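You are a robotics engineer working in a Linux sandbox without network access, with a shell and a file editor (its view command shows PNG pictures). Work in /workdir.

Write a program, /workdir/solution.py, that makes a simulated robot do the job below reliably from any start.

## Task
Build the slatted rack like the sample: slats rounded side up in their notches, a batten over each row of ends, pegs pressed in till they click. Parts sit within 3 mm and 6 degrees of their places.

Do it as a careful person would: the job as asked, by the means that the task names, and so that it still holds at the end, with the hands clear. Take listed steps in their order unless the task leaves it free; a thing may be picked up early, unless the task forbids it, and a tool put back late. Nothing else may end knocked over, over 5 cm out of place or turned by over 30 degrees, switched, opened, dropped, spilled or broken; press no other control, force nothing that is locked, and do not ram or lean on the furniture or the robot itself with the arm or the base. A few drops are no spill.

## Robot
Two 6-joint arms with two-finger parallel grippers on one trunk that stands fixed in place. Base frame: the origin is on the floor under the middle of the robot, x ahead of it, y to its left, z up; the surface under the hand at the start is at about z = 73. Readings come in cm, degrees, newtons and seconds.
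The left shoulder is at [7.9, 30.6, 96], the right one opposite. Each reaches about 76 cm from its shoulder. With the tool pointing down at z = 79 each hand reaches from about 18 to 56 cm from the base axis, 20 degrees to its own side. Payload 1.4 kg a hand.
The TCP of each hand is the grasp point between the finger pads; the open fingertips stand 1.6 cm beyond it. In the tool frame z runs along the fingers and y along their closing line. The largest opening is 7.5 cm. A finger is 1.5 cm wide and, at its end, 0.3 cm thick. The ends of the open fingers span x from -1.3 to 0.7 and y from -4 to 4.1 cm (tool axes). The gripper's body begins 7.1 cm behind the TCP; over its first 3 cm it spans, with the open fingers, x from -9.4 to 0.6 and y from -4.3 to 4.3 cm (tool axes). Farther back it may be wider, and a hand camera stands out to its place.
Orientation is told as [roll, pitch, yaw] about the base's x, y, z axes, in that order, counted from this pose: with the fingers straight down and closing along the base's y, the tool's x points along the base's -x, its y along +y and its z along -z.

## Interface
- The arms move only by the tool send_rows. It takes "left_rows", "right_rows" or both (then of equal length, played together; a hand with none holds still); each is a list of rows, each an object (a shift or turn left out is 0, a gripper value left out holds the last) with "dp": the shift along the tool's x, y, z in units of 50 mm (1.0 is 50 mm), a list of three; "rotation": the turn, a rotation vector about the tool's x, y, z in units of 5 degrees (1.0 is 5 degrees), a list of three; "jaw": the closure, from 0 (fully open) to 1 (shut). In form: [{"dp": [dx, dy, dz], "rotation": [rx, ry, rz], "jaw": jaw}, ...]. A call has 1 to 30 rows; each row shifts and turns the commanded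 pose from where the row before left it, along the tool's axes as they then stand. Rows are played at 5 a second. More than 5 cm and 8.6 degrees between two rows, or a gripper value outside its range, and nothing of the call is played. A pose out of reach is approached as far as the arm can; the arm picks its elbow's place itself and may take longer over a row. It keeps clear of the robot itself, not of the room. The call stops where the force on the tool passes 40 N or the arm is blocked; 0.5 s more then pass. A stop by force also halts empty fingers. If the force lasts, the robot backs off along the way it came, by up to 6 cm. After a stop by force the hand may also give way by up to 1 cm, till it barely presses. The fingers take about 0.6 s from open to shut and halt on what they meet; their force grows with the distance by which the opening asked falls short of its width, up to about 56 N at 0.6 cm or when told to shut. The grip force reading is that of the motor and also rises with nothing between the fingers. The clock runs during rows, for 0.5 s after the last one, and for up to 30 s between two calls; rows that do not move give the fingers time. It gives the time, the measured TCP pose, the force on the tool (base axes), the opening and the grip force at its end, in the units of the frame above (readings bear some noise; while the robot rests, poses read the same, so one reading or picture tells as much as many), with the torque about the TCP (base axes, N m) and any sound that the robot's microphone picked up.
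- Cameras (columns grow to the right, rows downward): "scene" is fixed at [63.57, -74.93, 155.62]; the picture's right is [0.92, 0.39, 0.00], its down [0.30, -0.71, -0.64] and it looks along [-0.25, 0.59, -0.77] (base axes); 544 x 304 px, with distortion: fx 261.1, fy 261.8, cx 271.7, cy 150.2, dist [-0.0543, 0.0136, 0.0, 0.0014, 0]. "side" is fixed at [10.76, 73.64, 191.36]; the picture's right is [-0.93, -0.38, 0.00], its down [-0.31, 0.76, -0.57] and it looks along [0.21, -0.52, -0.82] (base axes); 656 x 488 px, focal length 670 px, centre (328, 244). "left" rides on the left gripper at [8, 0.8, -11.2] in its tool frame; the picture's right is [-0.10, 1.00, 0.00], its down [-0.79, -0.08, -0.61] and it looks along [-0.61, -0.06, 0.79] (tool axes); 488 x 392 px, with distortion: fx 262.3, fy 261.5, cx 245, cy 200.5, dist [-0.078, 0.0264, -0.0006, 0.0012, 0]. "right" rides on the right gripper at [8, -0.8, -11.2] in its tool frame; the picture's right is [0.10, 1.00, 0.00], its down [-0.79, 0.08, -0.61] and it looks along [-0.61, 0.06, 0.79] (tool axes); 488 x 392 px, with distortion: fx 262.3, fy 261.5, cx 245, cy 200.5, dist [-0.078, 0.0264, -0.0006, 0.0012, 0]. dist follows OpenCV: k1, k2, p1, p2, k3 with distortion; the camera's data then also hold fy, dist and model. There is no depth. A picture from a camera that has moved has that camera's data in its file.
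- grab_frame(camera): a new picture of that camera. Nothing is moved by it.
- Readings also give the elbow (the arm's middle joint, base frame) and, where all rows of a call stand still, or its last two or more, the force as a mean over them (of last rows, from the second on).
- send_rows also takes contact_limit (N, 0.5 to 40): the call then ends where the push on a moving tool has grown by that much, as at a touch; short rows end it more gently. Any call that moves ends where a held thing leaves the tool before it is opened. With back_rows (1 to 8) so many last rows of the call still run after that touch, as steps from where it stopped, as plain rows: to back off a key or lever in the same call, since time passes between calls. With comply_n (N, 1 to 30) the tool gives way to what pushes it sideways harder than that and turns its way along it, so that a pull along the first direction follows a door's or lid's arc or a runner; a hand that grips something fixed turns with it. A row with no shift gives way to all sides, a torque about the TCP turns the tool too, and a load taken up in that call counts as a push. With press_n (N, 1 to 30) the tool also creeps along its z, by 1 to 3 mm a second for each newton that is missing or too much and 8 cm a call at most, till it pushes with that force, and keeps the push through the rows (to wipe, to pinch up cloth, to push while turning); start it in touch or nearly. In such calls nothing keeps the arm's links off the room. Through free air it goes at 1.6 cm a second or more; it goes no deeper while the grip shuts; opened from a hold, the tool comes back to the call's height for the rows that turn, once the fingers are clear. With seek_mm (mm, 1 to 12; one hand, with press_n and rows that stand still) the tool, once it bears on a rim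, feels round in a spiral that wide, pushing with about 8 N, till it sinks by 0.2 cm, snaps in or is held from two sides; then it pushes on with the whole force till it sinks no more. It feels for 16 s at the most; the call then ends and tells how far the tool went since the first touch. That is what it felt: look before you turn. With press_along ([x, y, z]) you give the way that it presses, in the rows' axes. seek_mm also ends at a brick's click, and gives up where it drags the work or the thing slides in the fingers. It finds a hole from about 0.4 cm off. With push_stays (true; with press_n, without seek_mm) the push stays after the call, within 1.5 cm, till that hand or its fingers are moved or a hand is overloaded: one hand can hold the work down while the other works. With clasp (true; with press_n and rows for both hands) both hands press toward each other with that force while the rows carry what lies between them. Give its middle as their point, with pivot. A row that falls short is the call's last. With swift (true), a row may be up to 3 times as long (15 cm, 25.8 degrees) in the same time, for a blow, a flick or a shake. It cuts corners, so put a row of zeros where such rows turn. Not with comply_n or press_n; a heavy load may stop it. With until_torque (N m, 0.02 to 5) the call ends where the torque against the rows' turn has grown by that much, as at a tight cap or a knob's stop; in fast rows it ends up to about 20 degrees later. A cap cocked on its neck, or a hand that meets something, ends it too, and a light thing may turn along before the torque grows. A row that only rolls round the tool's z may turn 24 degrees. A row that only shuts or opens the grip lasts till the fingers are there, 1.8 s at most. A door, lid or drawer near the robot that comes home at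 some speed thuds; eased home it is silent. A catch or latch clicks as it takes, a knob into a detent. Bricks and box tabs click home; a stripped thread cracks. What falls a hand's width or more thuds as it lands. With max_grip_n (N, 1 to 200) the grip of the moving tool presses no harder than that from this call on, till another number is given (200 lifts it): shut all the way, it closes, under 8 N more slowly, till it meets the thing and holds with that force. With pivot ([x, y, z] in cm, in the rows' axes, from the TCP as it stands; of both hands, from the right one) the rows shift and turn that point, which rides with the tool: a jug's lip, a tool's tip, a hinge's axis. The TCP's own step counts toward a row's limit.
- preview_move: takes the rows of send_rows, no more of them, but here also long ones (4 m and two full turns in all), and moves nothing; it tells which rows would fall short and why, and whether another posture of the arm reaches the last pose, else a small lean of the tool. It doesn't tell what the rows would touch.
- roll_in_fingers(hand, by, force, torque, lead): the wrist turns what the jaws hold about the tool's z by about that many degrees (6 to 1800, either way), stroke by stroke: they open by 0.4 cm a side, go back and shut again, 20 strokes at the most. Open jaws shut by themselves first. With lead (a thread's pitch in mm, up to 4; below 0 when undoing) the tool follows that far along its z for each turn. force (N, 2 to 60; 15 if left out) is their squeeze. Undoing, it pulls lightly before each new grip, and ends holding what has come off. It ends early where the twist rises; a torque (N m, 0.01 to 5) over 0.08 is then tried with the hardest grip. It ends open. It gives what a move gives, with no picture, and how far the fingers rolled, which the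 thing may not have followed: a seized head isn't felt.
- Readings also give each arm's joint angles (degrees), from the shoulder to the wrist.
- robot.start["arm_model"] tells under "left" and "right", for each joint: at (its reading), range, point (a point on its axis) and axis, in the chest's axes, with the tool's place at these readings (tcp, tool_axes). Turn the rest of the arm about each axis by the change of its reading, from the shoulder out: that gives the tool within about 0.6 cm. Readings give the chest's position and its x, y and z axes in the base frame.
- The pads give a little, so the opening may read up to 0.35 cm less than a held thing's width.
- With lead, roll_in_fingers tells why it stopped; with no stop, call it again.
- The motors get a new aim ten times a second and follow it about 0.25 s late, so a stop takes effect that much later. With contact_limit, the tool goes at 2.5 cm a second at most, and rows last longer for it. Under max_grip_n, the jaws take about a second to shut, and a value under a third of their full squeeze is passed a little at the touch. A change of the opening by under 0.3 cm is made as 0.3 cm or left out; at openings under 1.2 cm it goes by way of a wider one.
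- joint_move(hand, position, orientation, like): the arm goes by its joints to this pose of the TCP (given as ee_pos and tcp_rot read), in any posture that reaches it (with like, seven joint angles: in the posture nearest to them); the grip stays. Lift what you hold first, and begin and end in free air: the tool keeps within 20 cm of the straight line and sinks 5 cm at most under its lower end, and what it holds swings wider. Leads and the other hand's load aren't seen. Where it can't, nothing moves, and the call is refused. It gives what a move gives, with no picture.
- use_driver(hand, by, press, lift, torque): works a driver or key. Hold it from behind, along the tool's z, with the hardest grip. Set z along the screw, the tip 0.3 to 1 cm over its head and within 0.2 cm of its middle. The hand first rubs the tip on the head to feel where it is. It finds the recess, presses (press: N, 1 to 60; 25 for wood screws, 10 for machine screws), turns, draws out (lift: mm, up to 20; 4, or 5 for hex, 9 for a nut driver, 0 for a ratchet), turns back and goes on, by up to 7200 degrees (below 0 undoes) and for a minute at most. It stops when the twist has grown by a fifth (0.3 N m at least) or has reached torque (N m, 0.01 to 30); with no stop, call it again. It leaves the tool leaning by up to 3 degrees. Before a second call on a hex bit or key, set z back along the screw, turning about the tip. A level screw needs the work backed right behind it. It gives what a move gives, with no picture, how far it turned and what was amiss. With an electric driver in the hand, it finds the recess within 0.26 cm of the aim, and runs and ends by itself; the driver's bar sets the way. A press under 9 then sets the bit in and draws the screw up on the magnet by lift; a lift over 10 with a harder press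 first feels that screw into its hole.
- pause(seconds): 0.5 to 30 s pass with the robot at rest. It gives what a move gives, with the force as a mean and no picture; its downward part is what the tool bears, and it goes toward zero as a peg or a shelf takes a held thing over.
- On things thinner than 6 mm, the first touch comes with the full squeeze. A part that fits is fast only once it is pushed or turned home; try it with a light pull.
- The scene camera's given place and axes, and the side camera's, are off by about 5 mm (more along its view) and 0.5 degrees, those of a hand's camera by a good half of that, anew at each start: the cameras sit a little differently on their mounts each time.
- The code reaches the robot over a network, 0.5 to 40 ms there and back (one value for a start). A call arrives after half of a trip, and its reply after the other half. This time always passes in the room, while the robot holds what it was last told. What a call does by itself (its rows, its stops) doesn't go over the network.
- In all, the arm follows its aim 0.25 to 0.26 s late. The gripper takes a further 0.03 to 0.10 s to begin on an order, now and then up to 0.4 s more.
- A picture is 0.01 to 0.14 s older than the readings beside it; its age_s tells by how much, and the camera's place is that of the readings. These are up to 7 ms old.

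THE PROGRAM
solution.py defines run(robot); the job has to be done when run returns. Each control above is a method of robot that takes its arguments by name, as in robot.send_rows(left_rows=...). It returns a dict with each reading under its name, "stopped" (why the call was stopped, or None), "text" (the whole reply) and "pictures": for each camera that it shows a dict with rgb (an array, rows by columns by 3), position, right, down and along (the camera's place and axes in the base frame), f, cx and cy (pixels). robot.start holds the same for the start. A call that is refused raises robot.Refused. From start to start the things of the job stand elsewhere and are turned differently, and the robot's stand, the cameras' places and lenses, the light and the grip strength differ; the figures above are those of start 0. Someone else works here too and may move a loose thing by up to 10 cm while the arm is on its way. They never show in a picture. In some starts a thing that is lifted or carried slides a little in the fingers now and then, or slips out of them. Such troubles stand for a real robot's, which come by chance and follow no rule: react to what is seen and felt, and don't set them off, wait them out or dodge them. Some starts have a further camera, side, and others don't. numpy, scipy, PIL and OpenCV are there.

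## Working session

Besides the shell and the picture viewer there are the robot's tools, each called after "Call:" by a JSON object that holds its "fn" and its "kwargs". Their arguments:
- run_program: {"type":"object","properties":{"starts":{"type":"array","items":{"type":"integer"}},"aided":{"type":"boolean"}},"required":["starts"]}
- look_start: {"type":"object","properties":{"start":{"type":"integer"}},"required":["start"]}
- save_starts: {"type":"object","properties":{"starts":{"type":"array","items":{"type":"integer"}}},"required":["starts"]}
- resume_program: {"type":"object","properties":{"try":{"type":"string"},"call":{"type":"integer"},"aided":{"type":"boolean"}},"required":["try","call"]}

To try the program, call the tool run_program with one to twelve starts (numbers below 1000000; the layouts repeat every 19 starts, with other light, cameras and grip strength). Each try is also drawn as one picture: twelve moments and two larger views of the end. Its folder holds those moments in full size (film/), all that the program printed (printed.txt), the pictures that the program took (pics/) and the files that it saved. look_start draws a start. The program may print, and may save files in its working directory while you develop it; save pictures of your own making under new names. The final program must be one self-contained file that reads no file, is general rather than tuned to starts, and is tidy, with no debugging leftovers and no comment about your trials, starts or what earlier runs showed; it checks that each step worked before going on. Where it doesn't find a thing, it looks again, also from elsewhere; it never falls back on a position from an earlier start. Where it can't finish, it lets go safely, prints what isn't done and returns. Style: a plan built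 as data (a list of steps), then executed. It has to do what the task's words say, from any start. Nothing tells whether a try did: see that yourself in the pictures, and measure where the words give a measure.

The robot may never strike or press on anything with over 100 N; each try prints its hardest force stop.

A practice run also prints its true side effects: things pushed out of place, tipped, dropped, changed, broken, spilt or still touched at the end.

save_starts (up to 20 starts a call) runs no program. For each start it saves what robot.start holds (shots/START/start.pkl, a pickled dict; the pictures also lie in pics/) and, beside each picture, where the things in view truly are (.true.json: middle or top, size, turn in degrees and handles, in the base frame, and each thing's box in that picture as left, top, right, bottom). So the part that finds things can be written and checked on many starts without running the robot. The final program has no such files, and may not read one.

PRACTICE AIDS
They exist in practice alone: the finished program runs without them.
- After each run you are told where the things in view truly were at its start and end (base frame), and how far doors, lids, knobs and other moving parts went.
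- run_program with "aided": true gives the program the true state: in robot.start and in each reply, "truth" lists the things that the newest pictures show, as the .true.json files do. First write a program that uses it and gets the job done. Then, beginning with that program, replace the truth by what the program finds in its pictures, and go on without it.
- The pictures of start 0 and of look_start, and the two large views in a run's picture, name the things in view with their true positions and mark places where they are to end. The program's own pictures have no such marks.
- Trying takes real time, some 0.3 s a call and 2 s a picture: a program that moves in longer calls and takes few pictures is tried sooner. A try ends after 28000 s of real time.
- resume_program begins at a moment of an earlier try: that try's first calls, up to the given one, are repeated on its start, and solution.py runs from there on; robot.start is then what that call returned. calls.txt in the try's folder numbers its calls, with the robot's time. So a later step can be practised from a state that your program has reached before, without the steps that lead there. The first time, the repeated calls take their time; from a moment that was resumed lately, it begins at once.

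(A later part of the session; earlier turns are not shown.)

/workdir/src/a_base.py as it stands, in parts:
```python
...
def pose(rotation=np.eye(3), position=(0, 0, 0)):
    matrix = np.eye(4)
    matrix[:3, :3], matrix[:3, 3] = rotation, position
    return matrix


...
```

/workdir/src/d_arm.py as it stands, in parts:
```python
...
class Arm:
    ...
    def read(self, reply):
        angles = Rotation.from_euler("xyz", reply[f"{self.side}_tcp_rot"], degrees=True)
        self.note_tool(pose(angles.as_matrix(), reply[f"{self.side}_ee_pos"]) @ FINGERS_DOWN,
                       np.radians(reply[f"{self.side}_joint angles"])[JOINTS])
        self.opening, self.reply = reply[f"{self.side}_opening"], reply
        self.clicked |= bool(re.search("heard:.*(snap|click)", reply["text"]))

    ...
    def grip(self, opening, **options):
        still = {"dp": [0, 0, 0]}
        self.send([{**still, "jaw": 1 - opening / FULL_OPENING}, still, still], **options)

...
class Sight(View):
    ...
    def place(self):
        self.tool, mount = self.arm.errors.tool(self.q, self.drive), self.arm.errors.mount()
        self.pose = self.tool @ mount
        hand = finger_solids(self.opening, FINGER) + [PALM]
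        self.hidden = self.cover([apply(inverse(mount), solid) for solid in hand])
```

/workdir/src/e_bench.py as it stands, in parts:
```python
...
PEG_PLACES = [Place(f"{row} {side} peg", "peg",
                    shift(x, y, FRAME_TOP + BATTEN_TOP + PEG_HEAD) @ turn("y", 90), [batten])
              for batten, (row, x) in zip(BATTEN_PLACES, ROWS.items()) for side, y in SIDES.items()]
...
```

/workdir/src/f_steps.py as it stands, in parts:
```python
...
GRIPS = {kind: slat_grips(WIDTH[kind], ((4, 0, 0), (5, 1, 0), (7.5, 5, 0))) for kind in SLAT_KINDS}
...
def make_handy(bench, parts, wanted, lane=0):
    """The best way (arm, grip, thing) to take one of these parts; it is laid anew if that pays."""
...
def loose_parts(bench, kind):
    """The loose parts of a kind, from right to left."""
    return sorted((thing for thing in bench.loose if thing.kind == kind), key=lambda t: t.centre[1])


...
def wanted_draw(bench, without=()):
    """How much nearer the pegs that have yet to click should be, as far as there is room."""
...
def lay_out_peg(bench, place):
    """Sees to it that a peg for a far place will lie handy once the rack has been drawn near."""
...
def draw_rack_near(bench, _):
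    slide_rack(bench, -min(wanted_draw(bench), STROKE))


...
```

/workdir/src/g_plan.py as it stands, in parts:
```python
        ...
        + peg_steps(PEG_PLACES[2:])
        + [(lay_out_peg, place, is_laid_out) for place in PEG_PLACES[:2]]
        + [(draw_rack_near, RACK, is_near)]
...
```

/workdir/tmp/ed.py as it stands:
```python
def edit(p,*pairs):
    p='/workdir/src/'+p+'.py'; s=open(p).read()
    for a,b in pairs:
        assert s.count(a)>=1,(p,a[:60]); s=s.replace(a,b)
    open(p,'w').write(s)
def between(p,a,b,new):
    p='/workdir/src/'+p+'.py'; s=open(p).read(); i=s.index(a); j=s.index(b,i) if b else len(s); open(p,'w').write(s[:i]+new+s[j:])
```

```bash
cd /workdir && sed -n 460,890p src/f_steps.py
```

```text
def watch(bench, arm):
    """Looks at the frame and the load together; gives the load's pose in the frame's axes."""
    sight = arm.look()
    see_frame(bench, sight)
    if not see_load(bench, arm, sight):
        raise Setback(f"the {arm.load.kind} is not to be seen in the fingers")
    return inverse(bench.frame.pose) @ sight.tool @ arm.load.pose


def holding_at(bench, arm, where):
    """The tool's pose when its load is at a pose in the frame's axes."""
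    return bench.frame.pose @ where @ inverse(arm.load.pose)


def steer(bench, arm, where, points, tolerance):
    """Brings these points of the load to where they belong, by eye."""
    for _ in range(3):
        now = watch(bench, arm)
        note("steer", miss=apply(now, points) - apply(where, points))
        if within(tolerance, now, where, points):
            return
        arm.settle(holding_at(bench, arm, where), apply(arm.load.pose, points), 0.8 * np.array(tolerance))


# ---------------------------------------------------------------- the slats

SLAT_ENDS, NOTCH_DEPTH = box((-SLAT_HALF, SLAT_HALF), [0], [0]), FRAME_TOP - NOTCH_FLOOR


def seat_slat(bench, place):
    """Dips the near end into its notch, draws it against the wall and lowers the far end."""
    arm, seat = fetch(bench, place.kind, [(0, above(place.pose, 0.4) @ turn("z", flip)) for flip in (0, 180)])

    def slat(ahead, near, far):
        slope = turn("y", np.degrees((near - far) / (2 * SLAT_HALF)))
        return shift(ahead, 0, (near + far) / 2) @ place.pose @ slope @ pose(seat[:3, :3])

    start = slat(0.4, NOTCH_DEPTH + 0.4, NOTCH_DEPTH + 1.5)
    travel(bench, arm, holding_at(bench, arm, above(start, 1.5)))
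    for _ in range(5):
        steer(bench, arm, start, SLAT_ENDS, (0.35, 0.15, 0.3))
        way = (slat(0.4, 0.5, NOTCH_DEPTH + 0.4), slat(-0.5, 0.5, NOTCH_DEPTH + 0.4),
               slat(-0.5, 0.35, 0), slat(0, 0.15, 0.1))
        arm.move([holding_at(bench, arm, where) for where in way], touching=True)
        miss = apply(watch(bench, arm), SLAT_ENDS) - apply(slat(0, 0, 0), SLAT_ENDS)
        note("peck", miss=miss)
        if miss[:, 2].max() < NOTCH_DEPTH - 0.4:
            break
        arm.move([holding_at(bench, arm, where) for where in (way[0], start)], touching=True)
    else:
        raise Setback("the slat does not go into its notches")
    open_up(arm, 0.5)
    lift_off(arm)
    sight = arm.look()
    see_frame(bench, sight)
    bench.built[place] = place.pose
    if not see_built(bench, [sight], place, *SLAT_CHECK, least=0.5):
        del bench.built[place]
        raise Setback(f"the {place.name} does not lie in its notches")


# ---------------------------------------------------------------- the battens

BATTEN_HOLES, DECK = box((-HOLE_Y, HOLE_Y), [0], [0]), FRAME_TOP + BATTEN_TOP
FINGERTIP = Shape(finger_solids(0, FINGER[:2]), (1, 1, 1), gap=0.1)
VANTAGES = [((-7, 0, 16), -15, 3), ((-9, 3, 16), -20, 8), ((-12, 8, 15), -25, 15), ((-16, 10, 13), -25, 25)]
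PUSH_Y = 11.6                    # between the two outermost slats


def batten_holes(bench, place):
    """Where the right and the left hole of a batten are, in the frame's axes."""
    holes = apply(bench.built[place], BATTEN_HOLES)
    return holes[holes[:, 1].argsort()]


def move_holes(bench, place, holes):
    """Notes that a batten has been moved so that its holes are about here."""
    along = holes[1] - holes[0]
    yaw = np.degrees(np.arctan2(along[1], along[0]))
    bench.built[place] = shift(*holes.mean(0)[:2], FRAME_TOP) @ turn("z", yaw)


def survey_batten(bench, arm, place, slip):
    """Notes how a batten lies, from where the camera has the whole frame in view."""
    bench.level_frame()
    room, vantages = Room(bench), [bench.frame.pose @ sided(arm, *where) for where in VANTAGES]
    costs = [rank + strain(arm, room, tool, 0) for rank, tool in enumerate(vantages)]
    travel(bench, arm, vantages[np.argmin(costs)])
    sight = arm.look()
    for doubt, reach in ((slip, 20 if slip > 0.3 else 7), (0.1, 3)):
        see_frame(bench, sight, place)
        if not see_built(bench, [sight], place, (doubt, doubt, 0.02, 0.1, 0.05, 3 * doubt), reach):
            raise Setback(f"the {place.name} is not where it was")
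    note("batten", miss=batten_holes(bench, place) - apply(place.pose, BATTEN_HOLES))


def touching_pose(point, way, yaw, lean):
    """The tool's pose when its fingers, going this way with their tips at a point, meet a batten."""
    tool = hand_pose((0, 0, 0), yaw, lean)
    tips = apply(tool, FINGERTIP.corners[FINGERTIP.corners[:, 2] > 1])
    tip = tips[tips @ way > (tips @ way).max() - 0.2].mean(0)
    points = apply(tool, FINGERTIP.points) - tip
    overhang = (points[points[:, 2] < DECK - point[2]] @ way).max()
    return shift(*point - tip - overhang * way) @ tool


def next_push(bench, place):
    """The point, direction and length of the push that a batten needs most, in the frame's axes."""
    holes = batten_holes(bench, place) + (0, 0, BATTEN_TOP / 2)
    lack = apply(place.pose, BATTEN_HOLES) - holes
    along = (holes[1] - holes[0]) / (2 * HOLE_Y)
    end = abs(lack[:, 0]).argmax()
    if abs(lack[end, 0]) < min(0.5, abs(lack[0, 1])):
        way = along * np.sign(lack[0, 1])
        return holes.mean(0) - BATTEN_HALF * way, way, abs(lack[0, 1])
    way = np.array([along[1], -along[0], 0]) * np.sign(lack[end, 0])
    side = holes[end] - way * WIDTH["batten"] / 2
    point = side + along * (np.sign(side[1]) * PUSH_Y - side[1]) / along[1]
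    length = min(abs(lack[end, 0]), abs(lack[1 - end, 0]) + 2.5)
    return point, np.array([np.sign(way[0]), 0, 0]), length * (HOLE_Y + PUSH_Y) / (2 * HOLE_Y)


def shove(bench, place, point, way, length, opening=0, carried=()):
    """Pushes on a batten's side with the fingers; gives the arm and how far it got."""
    def stroke(yaw, lean):
        touch = touching_pose(point, way, yaw, lean)
        return [bench.frame.pose @ shift(*way * distance) @ touch for distance in (-0.7, length)]

    def cost(arm, yaw, lean):
        strains = (strain(arm, room, tool, opening) for room, tool in zip(rooms, stroke(yaw, lean)))
        return sum(strains) + (abs(yaw) * (1 + opening) + lean) / 20 + 5 * (lean < 0)

    rooms, rise = (Room(bench, [place]), Room(bench, [place, *carried])), DECK + 2 - point[2]
    free = [arm for arm in bench.arms if not arm.load]
    best = cheapest((cost(*way), *way) for way in
                    itertools.product(free, range(-75, 76, 15), (-8, 8, 20, 30, 40, 50)))
    if not best:
        raise Setback(f"the {place.name} is out of reach")
    _, arm, yaw, lean = best
    note("push", side=arm.side, cost=best[0], yaw=yaw, lean=lean, point=point, way=way, length=length)
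    travel(bench, arm, above(stroke(yaw, lean)[0], rise), opening)
    see_frame(bench, arm.look())
    start, end = stroke(yaw, lean)
    if carried:
        arm.settle(above(start, 1.5), TIPS[:1], 0.2)
    arm.settle(start, TIPS[:1], 0.15)
    shares = np.linspace(0, 1 - 0.05 / (length + 0.7), 2 + int(length / 3))[1:]
    arm.move([blend(start, end, share) for share in shares], touching=length > 1)
    lack = apply(end - arm.tool, TIPS[0]) @ bench.frame.pose[:3, :3] @ way
    back = blend(end, start, (0.7 + max(lack, 0)) / (length + 0.7))
    arm.move([back, above(back, rise)], 0.3, touching=bool(carried))
    return arm, length - lack


def push_batten(bench, place):
    point, way, length = next_push(bench, place)
    arm, length = shove(bench, place, point, way, length)
    holes = batten_holes(bench, place)
    levered = (holes[:, 1] * point[1] > 0) * 2 * HOLE_Y / (HOLE_Y + PUSH_Y)
    shares = np.ones(2) if abs(way[1]) > 0.5 else levered
    move_holes(bench, place, holes + shares[:, None] * length * way)
    survey_batten(bench, arm, place, 0.5)


def is_over_holes(bench, place, tolerance=1.2):
    """Whether a batten lies so near its place that a peg's tip can draw it there."""
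    if place not in bench.built:
        return False
    return abs(batten_holes(bench, place) - apply(place.pose, BATTEN_HOLES)).max() < tolerance


def align_batten(bench, place):
    for pushes in range(20):
        if is_over_holes(bench, place, 0.35 if pushes < 10 else 0.6):
            return
        push_batten(bench, place)
    raise Setback(f"the {place.name} does not come over its holes")


def lay_batten(bench, place):
    """Lays a batten across the frame as near to its place as the hand reaches; pushes it home."""
    arm = bench.arms[0]
    if place not in bench.built:
        shorts = np.arange(0, 13, 1.5) if place.pose[0, 3] > 0 else [0]
        seats = [(short / 2, shift(-short, 0, 0.1) @ place.pose @ turn("z", flip))
                 for short in shorts for flip in (0, 180)]
        arm, seat = fetch(bench, "batten", seats)
        travel(bench, arm, holding_at(bench, arm, above(seat, 2.5)))
        steer(bench, arm, above(seat, 0.4), BATTEN_HOLES, (0.2, 0.2, 0.4))
        arm.move([holding_at(bench, arm, above(seat, -0.2))], touching=True)
        bench.built[place] = above(seat, -0.1)
        open_up(arm)
        lift_off(arm)
    survey_batten(bench, arm, place, 0.4)
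    align_batten(bench, place)


# ---------------------------------------------------------------- the pegs

PEG_POINT = np.array([(PEG_TIP, 0, 0)])
HOME = PEG_TIP - PEG_HEAD                       # the depth of a peg's tip once it has clicked
GENTLE, FIRM, GIVE = (2, 5, 9), (12, 15, 18, 21, 24, 27, 30, 33), 0.033         # N, N, cm per N
FEELING = [(0, 0), (0.22, 0), (-0.22, 0), (0, 0.2), (0, -0.2), (0.44, 0), (-0.44, 0), (0, 0),
           (0.22, 0.22), (-0.22, -0.22), (0.22, -0.22), (-0.22, 0.22)]          # ahead, aside
PECKS = 0, 0.25, -0.25, 0, 0.5, -0.5
HEAD_GRIPS = [Grip(WIDTH["peg"], 0, yaw, lean, -0.4, abs(lean - 10) / 5 + abs(yaw) / 60)
              for yaw in range(-45, 46, 15) for lean in (4, 10, 16, 22, 28, 35)]


def tip_of(bench, arm):
    """Where the tip of a held peg is, in the frame's axes."""
    return apply(inverse(bench.frame.pose) @ arm.tool @ arm.load.pose, PEG_POINT)[0]


def bear_down(bench, arm, force):
    """Pushes a held peg down; gives how far its tip then is below the top of the battens."""
    arm.push(apply(arm.load.pose, PEG_POINT)[0], force)
    note("tip", force=force, at=np.r_[abs(tip_of(bench, arm)[:2]) - (HOLE_X, HOLE_Y), tip_of(bench, arm)[2] - DECK])
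    return DECK - tip_of(bench, arm)[2] - GIVE * force


def sinks_in(bench, arm):
    """Whether a held peg enters the frame under a gentle push; if not, the push is eased off."""
    depths = [bear_down(bench, arm, force) for force in GENTLE]
    if depths[-1] > np.clip(depths[0], BATTEN_TOP - 0.2, BATTEN_TOP + 0.2) + 0.3:
        return True
    bear_down(bench, arm, 0)
    if depths[-1] < BATTEN_TOP / 2:
        raise Setback("the peg has left the batten's hole")
    return False


def leave_peg(bench, arm):
    """Lets go of a peg that stands in the frame, and notes how deep it is."""
    tip = tip_of(bench, arm)
    place = min(PEG_PLACES, key=lambda place: norm(place.pose[:2, 3] - tip[:2]))
    bench.built[place] = above(place.pose, 0 if arm.clicked else max(0.2, tip[2] - DECK + HOME))
    bench.clicked |= {place} if arm.clicked else set()
    open_up(arm)


def drive_home(bench, arm):
    """Pushes a peg that has entered the frame harder and harder till it clicks, and leaves it."""
    most = arm.strength(arm.q, apply(arm.load.pose, PEG_POINT)[0])
    for force in np.minimum(FIRM, most):
        bear_down(bench, arm, force)
        if arm.clicked or force == most:
            break
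    for share in (0.5, 0):
        bear_down(bench, arm, share * force)
    note("home", q3=np.degrees(arm.q[2]), clicked=arm.clicked, most=most, force=force)
    leave_peg(bench, arm)
    lift_off(arm)


def peg_at(seat, spot, depth):
    """The pose of a peg, turned like its seat, with its tip this far below the battens' top."""
    return pose(seat[:3, :3], (*spot, DECK + PEG_TIP - depth))


def hand_axes(arm, seat):
    """The directions ahead of and aside from a hand that holds a peg at a seat."""
    ahead = np.cross((seat @ inverse(arm.load.pose))[:3, 1], (0, 0, 1))[:2]
    return np.array([ahead, (-ahead[1], ahead[0])]) / norm(ahead)


def dip(bench, arm, where, depth):
    """Brings a held peg exactly to a pose, and lowers it from there."""
    tool = holding_at(bench, arm, where)
    arm.move([tool], touching=True)
    arm.settle(tool, apply(arm.load.pose, PEG_POINT), (0.12, 0.12, 0.3))
    arm.move([above(tool, -depth)], touching=True)


def enter_batten(bench, arm, place, seat):
    """Pecks at the batten till a held peg's tip is in its hole; gives by how much it aimed off."""
    (batten,), end = place.rests_on, int(place.pose[1, 3] > 0)
    for error in np.outer(PECKS, hand_axes(arm, seat)[0]):
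        aim = batten_holes(bench, batten)[end, :2] + error
        travel(bench, arm, holding_at(bench, arm, peg_at(seat, aim, -2.5)))
        steer(bench, arm, peg_at(seat, aim, -0.6), PEG_POINT, (0.15, 0.15, 0.25))
        dip(bench, arm, peg_at(seat, aim, -0.6), 1.05)
        note("dip", at=tip_of(bench, arm) - (*aim, DECK), error=error)
        if bear_down(bench, arm, 3) > 0.4:
            holes = batten_holes(bench, batten)
            holes[end, :2] = place.pose[:2, 3]
            move_holes(bench, batten, holes)
            return error
        arm.move([above(arm.tool, 1), above(arm.tool, 2.5)], touching=True)
        survey_batten(bench, arm, batten, 0.5)
        if not is_over_holes(bench, batten):
            align_batten(bench, batten)
    raise Setback("the peg does not go into the batten's hole")


def enter_frame(bench, arm, seat, spot):
    """Feels about a spot for the frame's hole, with a held peg's tip in the batten."""
    for offset in FEELING @ hand_axes(arm, seat):
        dip(bench, arm, peg_at(seat, spot + offset, 0.7), 0.7)
        if sinks_in(bench, arm):
            return
    arm.move([above(arm.tool, 1.5), above(arm.tool, 3)], touching=True)
    raise Setback("the peg does not go into the frame's hole")


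def peg_seats(place):
    """The poses of a peg at its place, with costs that favour a view toward the frame's middle."""
    seats = [above(place.pose, 0.25) @ turn("x", angle) for angle in range(0, 360, 15)]
    outward = place.pose[:2, 3] / norm(place.pose[:2, 3])
    return [(2.5 * (1 - seat[:2, 2] @ outward), seat) for seat in seats]


def set_peg(bench, place):
    """Stands a peg through the batten into the frame, and pushes it in as far as the hand can."""
    survey_batten(bench, bench.arms[int(place.pose[1, 3] > 0)], place.rests_on[0], 0.4)
    if not is_over_holes(bench, place.rests_on[0]):
        return
    arm, seat = fetch(bench, "peg", peg_seats(place))
    arm.clicked = False
    error = enter_batten(bench, arm, place, seat)
    enter_frame(bench, arm, seat, place.pose[:2, 3] + 0.7 * error)
    drive_home(bench, arm)


def see_peg(bench, arm, place):
    """Looks at a peg in its hole; gives how far its head stands off the batten."""
    sight = arm.look()
    see_frame(bench, sight)
    see_built(bench, [sight], place, *CHECKS["peg"])
    note("peg", miss=bench.built[place][:3, 3] - place.pose[:3, 3])
    return bench.built[place][2, 3] - place.pose[2, 3]


def press_peg(bench, place):
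    """Takes a peg that has not clicked by its head from above, where a hand pushes hardest."""
    def head():
        return Thing("peg", bench.frame.pose @ shift(*bench.built[place][:3, 3]))

    ways = [(grip.cost, arm, grip) for arm in bench.arms for grip in HEAD_GRIPS]
    way = cheapest(takes(Room(bench, [place]), head(), ways))
    if not way:
        raise Setback(f"the {place.name} is out of reach")
    _, arm, grip = way
    note("press", side=arm.side, cost=way[0], yaw=grip.yaw, lean=grip.lean)
    arm.tried.append(grip.tool(head()))
    travel(bench, arm, above(grip.tool(head()), 3), grip.opening)
    see_peg(bench, arm, place)
    arm.move([above(grip.tool(head()), 1.2)], 0.3)
    arm.settle(grip.tool(head()), TIPS[:1], 0.15)
    arm.grip(0)
    if abs(arm.opening - grip.width) > 0.4:
        del bench.built[place]
        arm.grip(grip.opening)
        raise Setback(f"the {place.name} is not in its hole")
    arm.load = Thing("peg", inverse(arm.tool) @ bench.frame.pose @ bench.built[place])
    arm.clicked = False
    if max(bear_down(bench, arm, force) for force in GENTLE) < BATTEN_TOP + 0.3:
        bear_down(bench, arm, 0)
        enter_frame(bench, arm, bench.built[place], place.pose[:2, 3])
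    drive_home(bench, arm)
    if place not in bench.clicked and see_peg(bench, arm, place) > 0.25:
        raise Setback(f"the {place.name} did not click")
    bench.clicked.add(place)


# ---------------------------------------------------------------- the frame

EASY_REACH, LEEWAY, STROKE = 47.0, 3.0, 9.0      # of a hand; of the frame's place; of one slide
DRAG_GIVE = 2.0
FRONT_EDGE = box([-FRAME_HALF[0]], np.linspace(-FRAME_HALF[1], FRAME_HALF[1], 30), [1])


def wanted_draw(bench, without=()):
    """How much nearer the pegs that have yet to click should be, as far as there is room."""
    heads = [apply(bench.frame.pose, p.pose[:3, 3]) for p in PEG_PLACES if p not in bench.clicked]
    reaches = [min(norm((head - arm.chain.points[0])[:2]) for arm in bench.arms) for head in heads]
    room, draw = Room(bench, [bench.frame, *bench.built, *without]), 0
    while draw < max(reaches, default=0) - EASY_REACH:
        edge = apply(bench.frame.pose @ shift(-draw), FRONT_EDGE)
        if min(room.solid_gap(edge) - 2, room.clutter_gap(edge)) < 1.5:
            break
        draw += 0.5
    return draw


def slide_rack(bench, distance):
    """Slides the rack away from the robot, or toward it, by the middle of the pinned near batten.

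    To draw it, the fingers straddle the middle slat. They aim further by what the arm gives way.
    """
    place, before = BATTEN_PLACES[1], drawn_by(bench)
    way = np.sign(distance) * (inverse(bench.frame.pose) @ bench.site)[:3, 0]
    point = np.array([-HOLE_X - np.sign(distance) * 1.4, 0, NOTCH_FLOOR + 0.2])
    opening = (WIDTH["green slat"] + 1.2) * (distance < 0)
    arm, length = shove(bench, place, point, way, abs(distance) + DRAG_GIVE, opening,
                        [bench.frame, *bench.built])
    bench.frame.pose = bench.frame.pose @ shift(*way * length)
    survey_batten(bench, arm, place, 0.3)
    if abs(drawn_by(bench) - before) < 1:
        raise Setback("the rack does not slide")


def drawn_by(bench):
    """How much nearer to the robot than at first the frame stands."""
    return -apply(inverse(bench.site), bench.frame.centre)[0]


def lay_out_peg(bench, place):
    """Sees to it that a peg for a far place will lie handy once the rack has been drawn near."""
    pegs, draw = loose_parts(bench, "peg"), wanted_draw(bench, bench.loose)
    seats = [(cost, shift(-draw) @ seat) for cost, seat in peg_seats(place)]
    outermost = pegs[-1:] if place.pose[1, 3] > 0 else pegs[:1]
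    make_handy(bench, outermost, seating_ways(bench, "peg", seats), draw)
    bench.laid_out.add(place)


def draw_rack_near(bench, _):
    slide_rack(bench, -min(wanted_draw(bench), STROKE))


def push_rack_back(bench, _):
    slide_rack(bench, min(drawn_by(bench) - 0.7, STROKE))
```

```bash
cd /workdir && cat src/d_arm.py && cat src/a_base.py && cat tmp/dry.py
```

```text
# ---------------------------------------------------------------- the arms

JOINTS = [0, 1, 3, 4, 5, 6]      # of the seven angles in a reading, those that move


class Chain:
    """The kinematics of one arm, as its motors tell them."""

    def __init__(self, model, chest):
        self.home = np.radians(model["at"])[JOINTS]
        self.limits = np.radians(model["range"])[JOINTS].T
        self.points = apply(chest, np.array(model["point"])[JOINTS])
        axes = np.array(model["axis"])[JOINTS] @ chest[:3, :3].T
        self.axes = axes / norm(axes, axis=1, keepdims=True)
        self.tool = chest @ pose(squared_up(np.array(model["tool_axes"]).T), model["tcp"])
        self.screws = np.zeros((6, 4, 4))
        for screw, point, axis in zip(self.screws, self.points, self.axes):
            screw[:3, :3], screw[:3, 3] = np.cross(np.eye(3), axis), np.cross(point, axis)

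    def links(self, q):
        angle = (q - self.home)[:, None, None]
        steps = np.eye(4) + np.sin(angle) * self.screws
        steps += (1 - np.cos(angle)) * (self.screws @ self.screws)
        return np.array(list(itertools.accumulate(steps, np.matmul)))

    def forward(self, q):
        return self.links(q)[-1] @ self.tool

    def jacobian(self, q):
        """The tool's pose and how it shifts and turns with each joint."""
        links = self.links(q)
        tool = links[-1] @ self.tool
        axes = (links[:, :3, :3] @ self.axes[:, :, None])[..., 0]
        points = (links[:, :3, :3] @ self.points[:, :, None])[..., 0] + links[:, :3, 3]
        return tool, np.vstack([np.cross(axes, tool[:3, 3] - points).T, axes.T])

    def solve(self, target, q):
        """The joint angles for a pose, sought from q, and by how much they miss it."""
        weight = np.array([1, 1, 1, 15, 15, 15])
        for _ in range(30):
            tool, jacobian = self.jacobian(q)
            rotation = cv2.Rodrigues(target[:3, :3] @ tool[:3, :3].T)[0][:, 0]
            error = np.r_[target[:3, 3] - tool[:3, 3], rotation] * weight
            jacobian = jacobian * weight[:, None]
            step = np.linalg.solve(jacobian.T @ jacobian + 0.3 * np.eye(6), jacobian.T @ error)
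            last, q = q, np.clip(q + step * min(1, 0.4 / (abs(step).max() + 1e-12)), *self.limits)
            if abs(q - last).max() < 2e-5:
                break
        return q, norm(error)


class Errors:
    """How the true joints and camera differ from the readings: learnt from pictures."""

    DOUBT = np.r_[np.radians([0.6, 0.6, 0.6, 2, 2, 3]),      # joint offsets
                  0.3, 0.3, 0.3, np.radians([0.4] * 3),      # camera mount
                  np.radians([0.05, 0.08, 0.3, 0.1])]        # give of three joints, play of the first
    USUAL = np.r_[np.zeros(12), np.radians([0.06, 0.06, 0.35, -0.15])]

    def __init__(self, chain, mount):
        self.chain, self.given_mount, self.values = chain, mount, self.USUAL

    def weight_torques(self, q):
        links = self.chain.links(q)
        points = (links[:, :3, :3] @ self.chain.points[:, :, None])[..., 0] + links[:, :3, 3]
        axis = links[1, :3, :3] @ self.chain.axes[1]
        hand = apply(links[-1] @ self.chain.tool, (-3, 0, -8))
        centres = np.array([points[1] + points[2], points[2] + points[3], points[3] + hand]) / 2
        centres, weights = np.vstack([centres, hand]), np.array([14, 10, 8, 9]) / 100
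        lever = np.cross((0, 0, -1), axis)
        signs = self.chain.axes[1:4] @ self.chain.axes[1]
        return signs * [weights[i:] @ (centres[i:] - points[i + 1]) @ lever for i in range(3)]

    def joint_errors(self, q, drive, values):
        errors = values[:6].copy()
        errors[1:4] += values[12:15] * self.weight_torques(q)
        errors[0] += values[15] * drive
        return errors

    def tool(self, q, drive=0.0, values=None):
        values = self.values if values is None else values
        return self.chain.forward(q + self.joint_errors(q, drive, values))

    def mount(self, values=None):
        return self.given_mount @ twist((self.values if values is None else values)[6:12])


FRICTION = np.radians([0.25, 0.75, 0.55, 0.42, 0.42, 0.38])
USUAL_LEAD = np.array([-FRICTION, FRICTION])
STIFFNESS = np.array([8000, 8000, 8000, 1000, 1000, 1000])       # N cm per radian
MOST_BEND = np.array([0.14, 0.165, 0.11, 0.125])                 # more counts as a blocked arm
WRIST_BEND, MOST_SLANT = 0.08, 0.3                               # radians; N per N
BRISK, EASY, SLOW = 1.0, 0.5, 0.12
BASE_PLATE = (16.4, 43.5, 85.2)      # its front, sides and top, with the room that the robot keeps
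GRIPPER_HULL = box(np.linspace(-8.9, 0.5, 5), (-1, 0, 1), np.linspace(-12, -3.2, 5))
CAMERA_HULL = turned((4, 1), (7.2, 1.9), (9.8, 1.5), (10.4, 0)) - (0, 0, 11.5)


def outside(beyond):
    """The least distance from a box, of points that lie this far beyond its faces."""
    return (norm(beyond.clip(0), axis=-1) + beyond.max(-1).clip(None, 0)).min()


def within(tolerance, one, other, points):
    """Whether the points of a body agree between two poses, to a tolerance for each axis."""
    return norm((apply(one, points) - apply(other, points)) / tolerance, axis=1).max() < 1


class Arm:
    """One arm: its readings (q), its commanded joint angles (aim) and what it holds (load)."""

    def __init__(self, robot, side):
        start = robot.start
        self.robot, self.side, self.sign = robot, side, 1 if side == "left" else -1
        chest = pose(squared_up(np.array(start["chest axes"]).T), start["chest position"])
        self.chain = Chain(start["arm_model"][side], chest)
        self.parking = hand_pose((29, 36 * self.sign, 99), lean=8)
        self.q, self.drive, self.clicked = self.chain.home, 0.0, False
        self.read(start)
        picture = robot.grab_frame(camera=side)["pictures"][side]
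        mount = inverse(self.chain.forward(self.q)) @ camera_pose(picture)
        self.errors = Errors(self.chain, mount)
        self.aim, self.lead = None, USUAL_LEAD
        self.load, self.tried = None, []

    def read(self, reply):
        angles = Rotation.from_euler("xyz", reply[f"{self.side}_tcp_rot"], degrees=True)
        self.note_tool(pose(angles.as_matrix(), reply[f"{self.side}_ee_pos"]) @ FINGERS_DOWN,
                       np.radians(reply[f"{self.side}_joint angles"])[JOINTS])
        self.opening, self.reply = reply[f"{self.side}_opening"], reply
        self.clicked |= bool(re.search("heard:.*(snap|click)", reply["text"]))

    def note_tool(self, tool, angles):
        """Refines the joint angles by the tool's reading, and follows the first joint's play."""
        last, self.q = self.q, self.chain.solve(tool, angles)[0]
        self.drive = np.clip(self.drive + (self.q[0] - last[0]) / -Errors.USUAL[15], -1, 1)

    @property
    def tool(self):
        return self.errors.tool(self.q, self.drive)

    def joints_for(self, target):
        """The readings at which the tool is truly at a pose, or None if it is out of reach."""
        offset = apply(target, (-4.4, 0, -16.6)) - self.chain.points[0]
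        bearing = np.arctan2(offset[1], offset[0])
        ahead = target @ FINGERS_DOWN
        roll = (bearing - np.arctan2(-ahead[0, 1], ahead[1, 1]) + np.pi) % (2 * np.pi) - np.pi
        if norm(offset[:2]) > 62 or abs(roll) > 2.4:
            return None
        guess = np.array([-self.sign * bearing, 0.5, 1.6, 0.8, np.pi / 2, -self.sign * roll])
        q, miss = self.chain.solve(target, guess)
        q = q - self.errors.joint_errors(q, 0, self.errors.values)
        return q if miss < 0.02 and self.slack(q) > 0 else None

    def slack(self, q):
        """How many degrees the joints are from their limits and the elbow from being straight."""
        (low, high), both = self.chain.limits, np.array([q, q + self.errors.values[:6]])
        return np.degrees(min((both - low).min(), (high - both).min(), (q[2] - 0.27) / 2)) - 3

    def base_gap(self, q, opening):
        """How far the hand is from where the robot would stop it to spare its own base."""
        hull = np.vstack([GRIPPER_HULL * (1, 4.4 + opening / 5, 1), CAMERA_HULL])
        return outside(abs(apply(self.chain.forward(q), hull)) - BASE_PLATE)

    def send(self, rows, **options):
        self.read(self.robot.send_rows(**{f"{self.side}_rows": rows}, **options))
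        if self.reply["stopped"] or re.search("out of reach|short", self.reply["text"]):
            self.aim = None
            raise Setback(self.reply["stopped"] or f"the {self.side} arm fell short")

    def play(self, aims, pace, opening=None, rows_per_call=30):
        """Takes the command through these joint angles, easing into and out of each."""
        rows, limits = [], np.array([4, 0.14]) * pace
        for last, aim in zip([self.aim, *aims], aims):
            for count in itertools.count(1):
                shares = (1 - np.cos(np.linspace(0, np.pi, count + 1))) / 2
                poses = [self.chain.forward(last + (aim - last) * share) for share in shares]
                steps = np.array([untwist(inverse(a) @ b) for a, b in zip(poses, poses[1:])])
                if (norm(steps.reshape(-1, 2, 3), axis=2) < limits).all():
                    break
            rows += [{"dp": list(s[:3] / 5), "rotation": list(np.degrees(s[3:]) / 5)} for s in steps]
        if opening is not None:
            rows[0]["jaw"] = 1 - opening / FULL_OPENING
        self.aim = aims[-1]
        for i in range(0, len(rows), rows_per_call):
            self.send(rows[i:i + rows_per_call])

    def reach(self, goals, pace, opening=None, touching=False):
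        """Leads the joints to these goals in turn, commanding them beyond by what friction holds.

        What they then still lack teaches the lead for next time, unless the hand touches a thing.
        """
        play = self.errors.values[15] * np.eye(6)[0]
        aims, last, drive = [], self.q, self.drive
        for goal in goals:
            way = np.clip((goal - last - play * drive) / 0.001, -1, 1)
            drive += abs(way[0]) * (np.sign(way[0]) - drive)
            lead = self.lead.mean(0) + way * (self.lead[1] - self.lead[0]) / 2
            aims += [last + lead, goal - play * drive + lead]
            last = goal - play * drive
        self.play(aims, pace, opening)
        lack, high = last - self.q, (self.tool - self.errors.tool(goals[-1]))[2, 3]
        propped = high > 0.5 and self.reply[f"{self.side}_ft_force"][2] > 6
        if abs(lack).max() > 0.2 or not touching and (abs(lack).max() > 0.08 or propped):
            self.aim = None
            raise Setback(f"the {self.side} arm is held back")
        if not touching:
            lead = self.lead + lack.clip(-0.01, 0.01) * (0.45 + 0.15 * np.array([-way, way]))
            self.lead = lead.clip(USUAL_LEAD - 0.02, USUAL_LEAD + 0.02)

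    def move(self, targets, pace=SLOW, **options):
        """Moves the tool through poses that lie a few centimetres apart at the most."""
        goals = [self.joints_for(target) for target in targets]
        if any(goal is None for goal in goals):
            raise Setback(f"the {self.side} arm does not reach")
        self.reach(goals, pace, **options)

    def settle(self, target, points, tolerance):
        """Moves on to a pose till these points (in tool axes) read within the tolerance."""
        for _ in range(4):
            if not within(tolerance, self.tool, target, points):
                self.move([target])

    def bend(self, q, point, force):
        """By how much the soft joints must be overdriven to push down with a point of the tool.

        Where the wrist is too weak for that, the push slants a little along the hand.
        """
        tool, jacobian = self.chain.jacobian(q)
        moves = jacobian[:3] + np.cross(jacobian[3:].T, tool[:3, :3] @ point).T
        out = np.cross(jacobian[3:, 1], (0, 0, 1)) @ moves / STIFFNESS
        down = -force * moves[2] / STIFFNESS
        slant = (np.clip(down[3], -WRIST_BEND, WRIST_BEND) - down[3]) / out[3]
        return down + out * np.clip(slant, -MOST_SLANT * force, MOST_SLANT * force)

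    def strength(self, q, point):
        """The hardest push in a posture that does not count as a blocked arm."""
        return next(force for force in range(32, 0, -1)
                    if (abs(self.bend(q, point, force)[:4]) < MOST_BEND).all())

    def push(self, point, force):
        bend = self.bend(self.q, point, force)
        aim = self.q + self.lead.mean(0) + np.tanh(bend / FRICTION) * FRICTION + bend
        self.play([aim], 0.2, rows_per_call=3)

    def grip(self, opening, **options):
        still = {"dp": [0, 0, 0]}
        self.send([{**still, "jaw": 1 - opening / FULL_OPENING}, still, still], **options)

    def go_by_joints(self, tool):
        """Moves through free air to a pose as it reads, after which the command is known."""
        angles = Rotation.from_matrix((tool @ FINGERS_DOWN)[:3, :3]).as_euler("xyz", degrees=True)
        self.read(self.robot.joint_move(hand=self.side, position=list(tool[:3, 3]),
                                        orientation=list(angles),
                                        like=self.reply[f"{self.side}_joint angles"]))
        self.aim = self.chain.solve(tool, self.q)[0]

    def back_off(self, height):
        """Rises into free air and takes up the command anew, as after a stop."""
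        rise = int(height - self.tool[2, 3])
        if rise > 0:
            rows = [{"dp": list(self.tool[2, :3] / 5)}] * rise
            self.read(self.robot.send_rows(**{f"{self.side}_rows": rows}))
        bending = max(0, 0.8 - self.q[2]) * np.array([0, -0.5, 1, -0.5, 0, 0])
        try:
            self.go_by_joints(self.chain.forward(self.q + bending))
        except self.robot.Refused:
            self.go_by_joints(self.parking)

    def look(self):
        picture = self.robot.grab_frame(camera=self.side)["pictures"][self.side]
        self.note_tool(camera_pose(picture) @ inverse(self.errors.given_mount), self.q)
        return Sight(self, picture)


class Sight(View):
    """A hand camera's view, with the readings that it was taken at."""

    def __init__(self, arm, picture):
        super().__init__(picture, None)
        self.arm, self.q, self.drive, self.opening = arm, arm.q, arm.drive, arm.opening
        self.place()

    def place(self):
        self.tool, mount = self.arm.errors.tool(self.q, self.drive), self.arm.errors.mount()
        self.pose = self.tool @ mount
        hand = finger_solids(self.opening, FINGER) + [PALM]
        self.hidden = self.cover([apply(inverse(mount), solid) for solid in hand])

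"""Builds the slatted rack: nine slats, two battens, four pegs.

Lengths are in cm. A pose is a 4 x 4 matrix. The hand cameras find every part by fitting
its drawing to the edges in a picture, and steer it to its place relative to the frame.
"""
import collections
import itertools
import re

import cv2
import numpy as np
from scipy.optimize import least_squares
from scipy.spatial import ConvexHull
from scipy.spatial.transform import Rotation

norm = np.linalg.norm


class Setback(Exception):
    """A step did not work out; it may be tried again."""


# ---------------------------------------------------------------- poses

def pose(rotation=np.eye(3), position=(0, 0, 0)):
    matrix = np.eye(4)
    matrix[:3, :3], matrix[:3, 3] = rotation, position
    return matrix


def shift(x=0.0, y=0.0, z=0.0):
    return pose(position=(x, y, z))


def twist(vector):
    """The pose for a shift (first three numbers) and a rotation vector (last three)."""
    return pose(cv2.Rodrigues(np.array(vector[3:], float))[0], vector[:3])


def turn(axis, degrees):
    return twist(np.radians(degrees) * np.eye(6)[3 + "xyz".index(axis)])


def untwist(matrix):
    return np.r_[matrix[:3, 3], Rotation.from_matrix(matrix[:3, :3]).as_rotvec()]


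def inverse(matrix):
    return pose(matrix[:3, :3].T, -matrix[:3, :3].T @ matrix[:3, 3])


def apply(matrix, points):
    return np.asarray(points, float) @ matrix[:3, :3].T + matrix[:3, 3]


def squared_up(rotation):
    left, _, right = np.linalg.svd(rotation)
    return left @ right


def heading(matrix):
    return np.degrees(np.arctan2(matrix[1, 0], matrix[0, 0]))


def blend(start, end, share):
    return start @ twist(untwist(inverse(start) @ end) * share)


FINGERS_DOWN = pose(np.diag([-1.0, 1.0, -1.0]))


def hand_pose(position, yaw=0.0, lean=0.0, roll=0.0):
    """A tool pose; with a positive lean the fingers point ahead and the camera sinks."""
    return shift(*position) @ turn("z", yaw) @ turn("y", -lean) @ turn("x", roll) @ FINGERS_DOWN

"""python tmp/dry.py [starts]: runs the plan without the robot, on true places"""
exec(open('/workdir/tmp/log.py').read().split("if __name__")[0])
from multiprocessing import Pool
import traceback
class R:
    class Refused(Exception): pass
    def __init__(s,st): s.start=st
    def grab_frame(s,camera): return s.start
OUT=[]
def note(tag,**k):
    if tag in('fetch','relay','push','press','home'): OUT.append((tag,k))
def reach(self,goals,pace,opening=None,touching=False):
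    assert all(g is not None for g in goals); self.q=goals[-1]; self.aim=self.q; self.drive=0
    if opening is not None: self.opening=opening
Arm.reach=reach
Arm.look=lambda s:None
def _grip(s,o): s.opening=o if o else s.width
Arm.grip=_grip
_pick=pick
def pick(b,arm,t,g): arm.width=g.width-.1; _pick(b,arm,t,g)
def _gbj(s,T): s.q=s.aim=s.chain.solve(T,s.q)[0]
Arm.go_by_joints=_gbj
Arm.back_off=lambda s,h:_gbj(s,s.parking)
rest_peg=see_frame=lambda *a,**k:None
see_loose=lambda *a:(None,None)
slat_roll=lambda *a:0
peg_rest=lambda *a:0
see_load=see_built=lambda *a,**k:True
seek_frame=lambda b,*a:b.frame
def watch(b,arm): return inverse(b.frame.pose)@arm.tool@arm.load.pose
def sinks_in(b,arm): return True
def bear_down(b,arm,force): arm.clicked|=force>24.5; return 2
def see_peg(*a): return 1
def one(s):
    OUT.clear(); t0=time.time()
    st=pickle.load(open(f'shots/{s}/start.pkl','rb')); b=Bench(R(st)); tr={}
    for f in glob.glob(f'shots/{s}/pics/*.true.json'):
        for t in json.load(open(f))['things']: tr[(t['name'],tuple(t['centre']))]=t
    things=true_things(tr.values())
    b.frame=[t for t in things if t.kind=='frame'][0]; b.site=b.frame.pose
    rng=np.random.default_rng(s+SEED)
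    b.loose=[b.lying(t.kind,*t.centre[:2],heading(t.pose) if t.kind!='peg' else rng.uniform(0,360)) for t in things if t.kind!='frame']
    for t in b.loose: t.score=1
    b.outline=ConvexHull(np.vstack([apply(t.pose,t.shape.corners) for t in b.things()])[:,:2]).equations
    if 1<=s<=12 and s!=2:
        c=([e for e in load(f'027_start{s}')[0] if e['tag']=='stock'][0]['clutter']==0).astype(np.uint8)
        b.clutter=(cv2.distanceTransform(1-c,cv2.DIST_L2,3)-cv2.distanceTransform(c,cv2.DIST_L2,3))*.5
    for a in b.arms:
        a.go_by_joints(a.parking)
        for L in sum(LOOKOUTS,[]): assert np.degrees(a.joints_for(sided(a,*L))[3])<76,(L,np.degrees(a.joints_for(sided(a,*L))))
    txt=f'{s} ({len(b.loose)}):'; fails=0
    while steps_left(b) and fails<3:
        action,place=steps_left(b)[0]; n=len(OUT)
        if action.__name__=='press_peg': b.arms[0].width=b.arms[1].width=1.7
        b.tries[action,place]+=1
        try: action(b,place); b.arms[0].tried=[]; b.arms[1].tried=[]
        except Setback as e:
            txt+=f' !!{place.name}: {e}!!'; fails+=1; clear_hands(b)
        for tag,k in OUT[n:]:
            if tag=='fetch' and place.kind=='peg': txt+=f" {'~'*(k['lane']>0)}{k['side'][0]}{k['lean']}/{k['cost']:.0f}"
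            if tag=='relay': txt+=f" [{k['side'][0]}{k['lean']},{k['skew']}/{k['cost']:.0f}]"
            if tag=='push': txt+=f" ({k['length']:.0f})" if k['cost']<15 else f" ({k['length']:.0f}/{k['cost']:.0f})"
            if tag=='press': txt+=f" P{k['lean']}"
            if tag=='home': txt+=f":{k['most']}q{k['q3']:.0f}"
    return txt+f' {time.time()-t0:.0f}s'
SEED=int(os.environ.get('SEED',0))
if __name__=='__main__':
    for t in Pool(2).imap(one,[int(a) for a in sys.argv[1:]] or range(19)): print(t,flush=True)
```

```bash
cd /workdir && cat > tmp/e1.py <<'EOF'
exec(open('/workdir/tmp/ed.py').read())
between('f_steps','def lay_out_peg(','def draw_rack_near(','''def lay_out_peg(bench, place):
    """Sees to it that a peg will lie handy for a far place's arm once the rack is drawn near."""
    end = int(place.pose[1, 3] > 0)
    wanted = [(grip.cost, bench.arms[end], grip) for grip in GRIPS["peg"][:2]]
    outermost = loose_parts(bench, "peg")[::1 - 2 * end][:1]
    make_handy(bench, outermost, wanted, wanted_draw(bench, bench.loose))
    bench.laid_out.add(place)


''')
EOF
python tmp/e1.py && sed -n '/^def lay_out_peg/,$p' src/f_steps.py && OMP_NUM_THREADS=1 timeout 570 python tmp/dry.py
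```

```text
def lay_out_peg(bench, place):
    """Sees to it that a peg will lie handy for a far place's arm once the rack is drawn near."""
    end = int(place.pose[1, 3] > 0)
    wanted = [(grip.cost, bench.arms[end], grip) for grip in GRIPS["peg"][:2]]
    outermost = loose_parts(bench, "peg")[::1 - 2 * end][:1]
    make_handy(bench, outermost, wanted, wanted_draw(bench, bench.loose))
    bench.laid_out.add(place)


def draw_rack_near(bench, _):
    slide_rack(bench, -min(wanted_draw(bench), STROKE))


def push_rack_back(bench, _):
    slide_rack(bench, min(drawn_by(bench) - 0.7, STROKE))

0 (15): (3) (2) (0) r-30/2:32q132 r-30/6:27q76 [r-10,0/1] ~r-39/0 [r-30,0/6] ~l-30/3 r-39/2:26q72 (11) l-30/2:30q78 (11) 24s
1 (15): (9) (2) (2) (2) (2) r30/5:32q101 [r30,0/2] l-39/0:32q101 [r-10,0/1] ~r-39/0 [r10,0/101] [l-30,0/0] ~l-39/0 (5) [l-10,0/3] r-39/2:26q64 (11) [r10,0/7] l30/6:30q85 (11) (6) 40s
2 (15): (4) (2) (2) r-39/0:32q129 r-30/4:25q62 [r38,0/6] ~r-39/0 [r10,0/101] [l-39,0/0] ~l-39/0 [r-10,0/3] r-39/2:27q74 l-39/2:27q74 29s
3 (15): (5) (2) (2) (1) r30/7:32q118 [r-10,0/4] r-39/2:26q67 [r25,0/6] ~r-39/0 [r10,0/101] [l10,0/1] ~l-39/0 (6) [l10,0/2] r-39/1:27q61 (8) [r10,0/18] r-39/5:24q71 P10:30q77 (11) 48s
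4 (15): (8) (2) (2) (2) (1) r30/5:32q102 [r10,0/1] l-39/0:28q108 [r30,0/2] ~r-39/0 [r30,0/13] ~l-39/0 (8) r-39/1:26q65 l-39/2:25q61 (9) 33s
5 (15): (8) (2) (2) (2) (1) r30/5:32q88 [r-10,0/4] r-39/3:25q66 [r10,0/1] ~r-39/0 [r10,0/101] [l-10,0/1] ~l-39/0 (6) [l10,0/3] r-39/2:26q61 (9) [r30,0/18] l30/5:29q64 (11) (5) 48s
6 (15): (8) (2) (2) (2) (1) [r-10,0/1] r-39/0:32q115 [r-10,0/3] r-39/2:24q72 P10:29q74 [r10,0/2] ~r-39/0 [r-10,0/101] [l10,0/1] ~l-39/0 (7) [l-39,0/6] r30/6:27q71 (10) [r30,0/2] l-39/1:30q77 (11) (8) 45s
7 (15): [l42,25/8] (4) (2) (2) r30/5:32q104 r-30/8:17q71 P10:32q102 [r30,0/3] ~r-30/1 [r-10,0/101] [l-10,0/1] ~l-39/0 (6) [r-10,0/2] r-39/1:26q62 l-39/1:28q72 (7) 39s
8 (15): (1) (1) r30/5:32q113 [r-10,0/2] r-39/1:28q72 [r10,0/2] ~r-39/0 [r10,0/2] ~l-39/0 [l10,0/3] r-39/2:27q77 (11) [r-10,0/7] l-39/1:29q66 (11) 33s
9 (15): (5) (2) (2) (1) r30/5:32q106 [r-10,0/1] l-39/0:32q120 [r-10,0/2] ~r-39/0 [r10,0/101] [l10,0/2] ~l-39/0 [l10,0/3] r-39/2:26q72 (11) [r25,0/19] l30/6:30q70 (11) 40s
10 (15): [l22,0/1] r30/5:32q121 [r-10,0/5] l-39/0:32q142 [r-10,0/1] ~r-39/0 [r10,0/101] [l-39,0/0] ~l-39/0 [l10,0/2] r-39/1:27q76 (6) [r-10,0/15] l30/5:32q79 (7) 35s
11 (15): (8) (2) (2) (2) (1) [l25,0/6] r-39/0:31q118 [r10,0/1] l-39/0:32q114 [r-10,0/1] ~r-39/0 [r10,0/101] [l-10,0/1] ~l-39/0 [l-10,0/4] r-39/3:22q66 (11) (6) P10:30q76 [r-10,0/6] l30/5:31q78 (11) (7) 46s
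12 (15): [l42,25/22] (9) (2) (2) (2) (2) r30/5:32q90 [r10,0/1] l-39/0:32q115 [r-10,0/1] ~r-39/0 [r-10,0/101] [l10,0/1] ~l-39/0 (6) [r-10,0/3] r-39/2:26q62 l-39/2:26q62 (7) 41s
13 (15): (8) (2) (2) (2) (1) r-39/2:32q115 r-39/2:24q72 P10:29q74 ~r-30/4 [r38,0/6] ~l-39/0 (5) r-30/6:28q82 l-39/2:26q71 (6) 21s
14 (15): (4) (2) (2) r-39/0:31q128 l30/5:32q119 [r-30,0/0] ~r-39/0 [l10,0/3] ~l-39/0 r-39/2:26q73 (6) l-39/1:28q80 (7) 28s
15 (15): (8) (2) (2) (2) (1) r-39/3:32q119 [r-10,0/1] l-39/0:32q109 [r-10,0/1] ~r-39/0 [r-10,0/101] [l10,0/1] ~l-39/0 (8) [r30,0/3] r-39/1:27q76 (11) [r30,0/3] l-30/2:31q72 (11) (9) 33s
16 (15): (1) (1) r-39/0:32q138 r-39/2:27q74 ~r-39/1 [l-30,0/0] ~l-39/0 r-39/2:27q73 l-39/2:26q64 20s
17 (15): r-39/6:22q138 P10:32q102 [r-10,0/1] l-39/0:32q138 [r-10,0/1] ~r-39/0 [r-10,0/6] ~l-30/5 (8) r-30/2:30q84 l-30/6:32q85 (9) 32s
18 (15): (4) (2) (2) r-39/1:30q132 r-30/4:20q62 P10:32q93 ~r-39/0 [l-10,0/1] ~l-39/0 (9) r-39/1:29q72 l-39/1:28q64 (10) 26s
```

```bash
cd /workdir && cat > tmp/e1.py <<'EOF'
exec(open('/workdir/tmp/ed.py').read())
edit('g_plan',('[(lay_out_peg, place, is_laid_out) for place in PEG_PLACES[:2]]','[(lay_out_peg, place, is_laid_out) for place in reversed(PEG_PLACES[:2])]'))
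EOF
python tmp/e1.py && OMP_NUM_THREADS=1 timeout 570 python tmp/dry.py
```

```text
0 (15): (3) (2) (0) r-30/2:32q132 r-30/6:27q76 [r-30,0/6] ~l-30/3 [r-10,0/1] ~r-39/0 r-39/2:26q72 (11) l-30/2:30q78 (11) 31s
1 (15): (9) (2) (2) (2) (2) r30/5:32q101 [r30,0/2] l-39/0:32q101 [r-10,0/106] [l-30,0/0] ~l-39/0 [r-10,0/1] ~r-39/0 (5) r-39/2:26q64 l-39/3:25q65 (6) 38s
2 (15): (4) (2) (2) r-39/0:32q129 r-30/4:25q62 [r10,0/101] [l-39,0/0] ~l-39/0 [r38,0/6] ~r-39/0 r-39/2:27q74 l-39/2:27q74 32s
3 (15): (5) (2) (2) (1) r30/7:32q118 [r-10,0/4] r-39/2:26q67 [r25,0/27] ~l-39/2 [r25,0/6] ~r-39/0 r-39/2:26q68 (8) l-39/2:27q71 (9) 26s
4 (15): (8) (2) (2) (2) (1) r30/5:32q102 [r10,0/1] l-39/0:28q108 [r30,0/13] ~l-39/0 [r30,0/2] ~r-39/0 (8) r-39/1:26q65 l-39/2:25q61 (9) 27s
5 (15): (8) (2) (2) (2) (1) r30/5:32q88 [r-10,0/4] r-39/3:25q66 [r30,0/113] [l-10,0/1] ~l-39/0 [r10,0/1] ~r-39/0 r-39/3:25q65 (6) l-39/1:27q72 (7) 28s
6 (15): (8) (2) (2) (2) (1) [r-10,0/1] r-39/0:32q115 [r-10,0/3] r-39/2:24q72 P10:29q74 [r30,0/2] ~l-39/0 [r10,0/2] ~r-39/0 (7) r-39/1:26q65 l-39/2:26q66 (8) 26s
7 (15): [l42,25/8] (4) (2) (2) r30/5:32q104 r-30/8:17q71 P10:32q102 [r10,0/108] [l-10,0/1] ~l-39/0 [r30,0/2] ~r-39/0 r-39/2:26q68 (6) l-39/1:28q72 (7) 28s
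8 (15): (1) (1) r30/5:32q113 [r-10,0/2] r-39/1:28q72 [r-10,0/6] ~l-39/0 [r10,0/2] ~r-39/0 r-39/2:27q78 (11) l-39/1:29q66 (11) 30s
9 (15): (5) (2) (2) (1) r30/5:32q106 [r-10,0/1] l-39/0:32q120 [r25,0/15] ~l-39/3 [r-10,0/2] ~r-39/0 r-39/2:26q72 (10) l-39/4:27q67 (11) 30s
10 (15): [l22,0/1] r30/5:32q121 [r-10,0/5] l-39/0:32q142 [r-10,0/32] ~l-39/22 [r-10,0/1] ~r-39/0 (8) r-39/1:30q78 [r-10,0/6] l30/5:30q64 (10) 36s
11 (15): (8) (2) (2) (2) (1) [l25,0/6] r-39/0:31q118 [r10,0/1] l-39/0:32q114 [r10,0/101] [l-10,0/1] ~l-39/0 [r-10,0/1] ~r-39/0 [l-10,0/4] r-39/3:22q66 (11) P10:27q51 [l30,0/3] l-39/1:28q62 (11) 39s
12 (15): [l42,25/22] (9) (2) (2) (2) (2) r30/5:32q90 [r10,0/1] l-39/0:32q115 [r-10,0/101] [l10,0/1] ~l-39/0 [r-10,0/1] ~r-39/0 (6) r-39/2:26q62 l-39/2:26q62 (7) 32s
13 (15): (8) (2) (2) (2) (1) r-39/2:32q115 r-39/2:24q72 P10:29q74 [r38,0/6] ~l-39/0 ~r-30/4 (5) r-30/6:28q82 l-39/2:26q71 (6) 23s
14 (15): (4) (2) (2) r-39/0:31q128 l30/5:32q119 [l10,0/3] ~l-39/0 [r-39,0/0] ~r-39/0 r-39/2:26q73 (6) l-39/1:28q80 (7) 31s
15 (15): (8) (2) (2) (2) (1) r-39/3:32q119 [r-10,0/1] l-39/0:32q109 [r30,0/2] ~l-39/0 [r-10,0/1] ~r-39/0 r-39/3:25q68 (8) l-39/2:25q61 (9) 29s
16 (15): (1) (1) r-39/0:32q138 r-39/2:27q74 [l-30,0/0] ~l-39/0 ~r-39/1 r-39/2:27q73 l-39/2:26q64 24s
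17 (15): r-39/6:22q138 P10:32q102 [r-10,0/1] l-39/0:32q138 [r-10,0/15] ~l-30/5 [r-10,0/1] ~r-39/0 (8) r-39/3:30q66 l-30/6:32q85 (9) 33s
18 (15): (4) (2) (2) r-39/1:30q132 r-30/4:20q62 P10:32q93 [l-10,0/1] ~l-39/0 ~r-39/0 (9) r-39/1:29q72 l-39/1:28q64 (10) 23s
```

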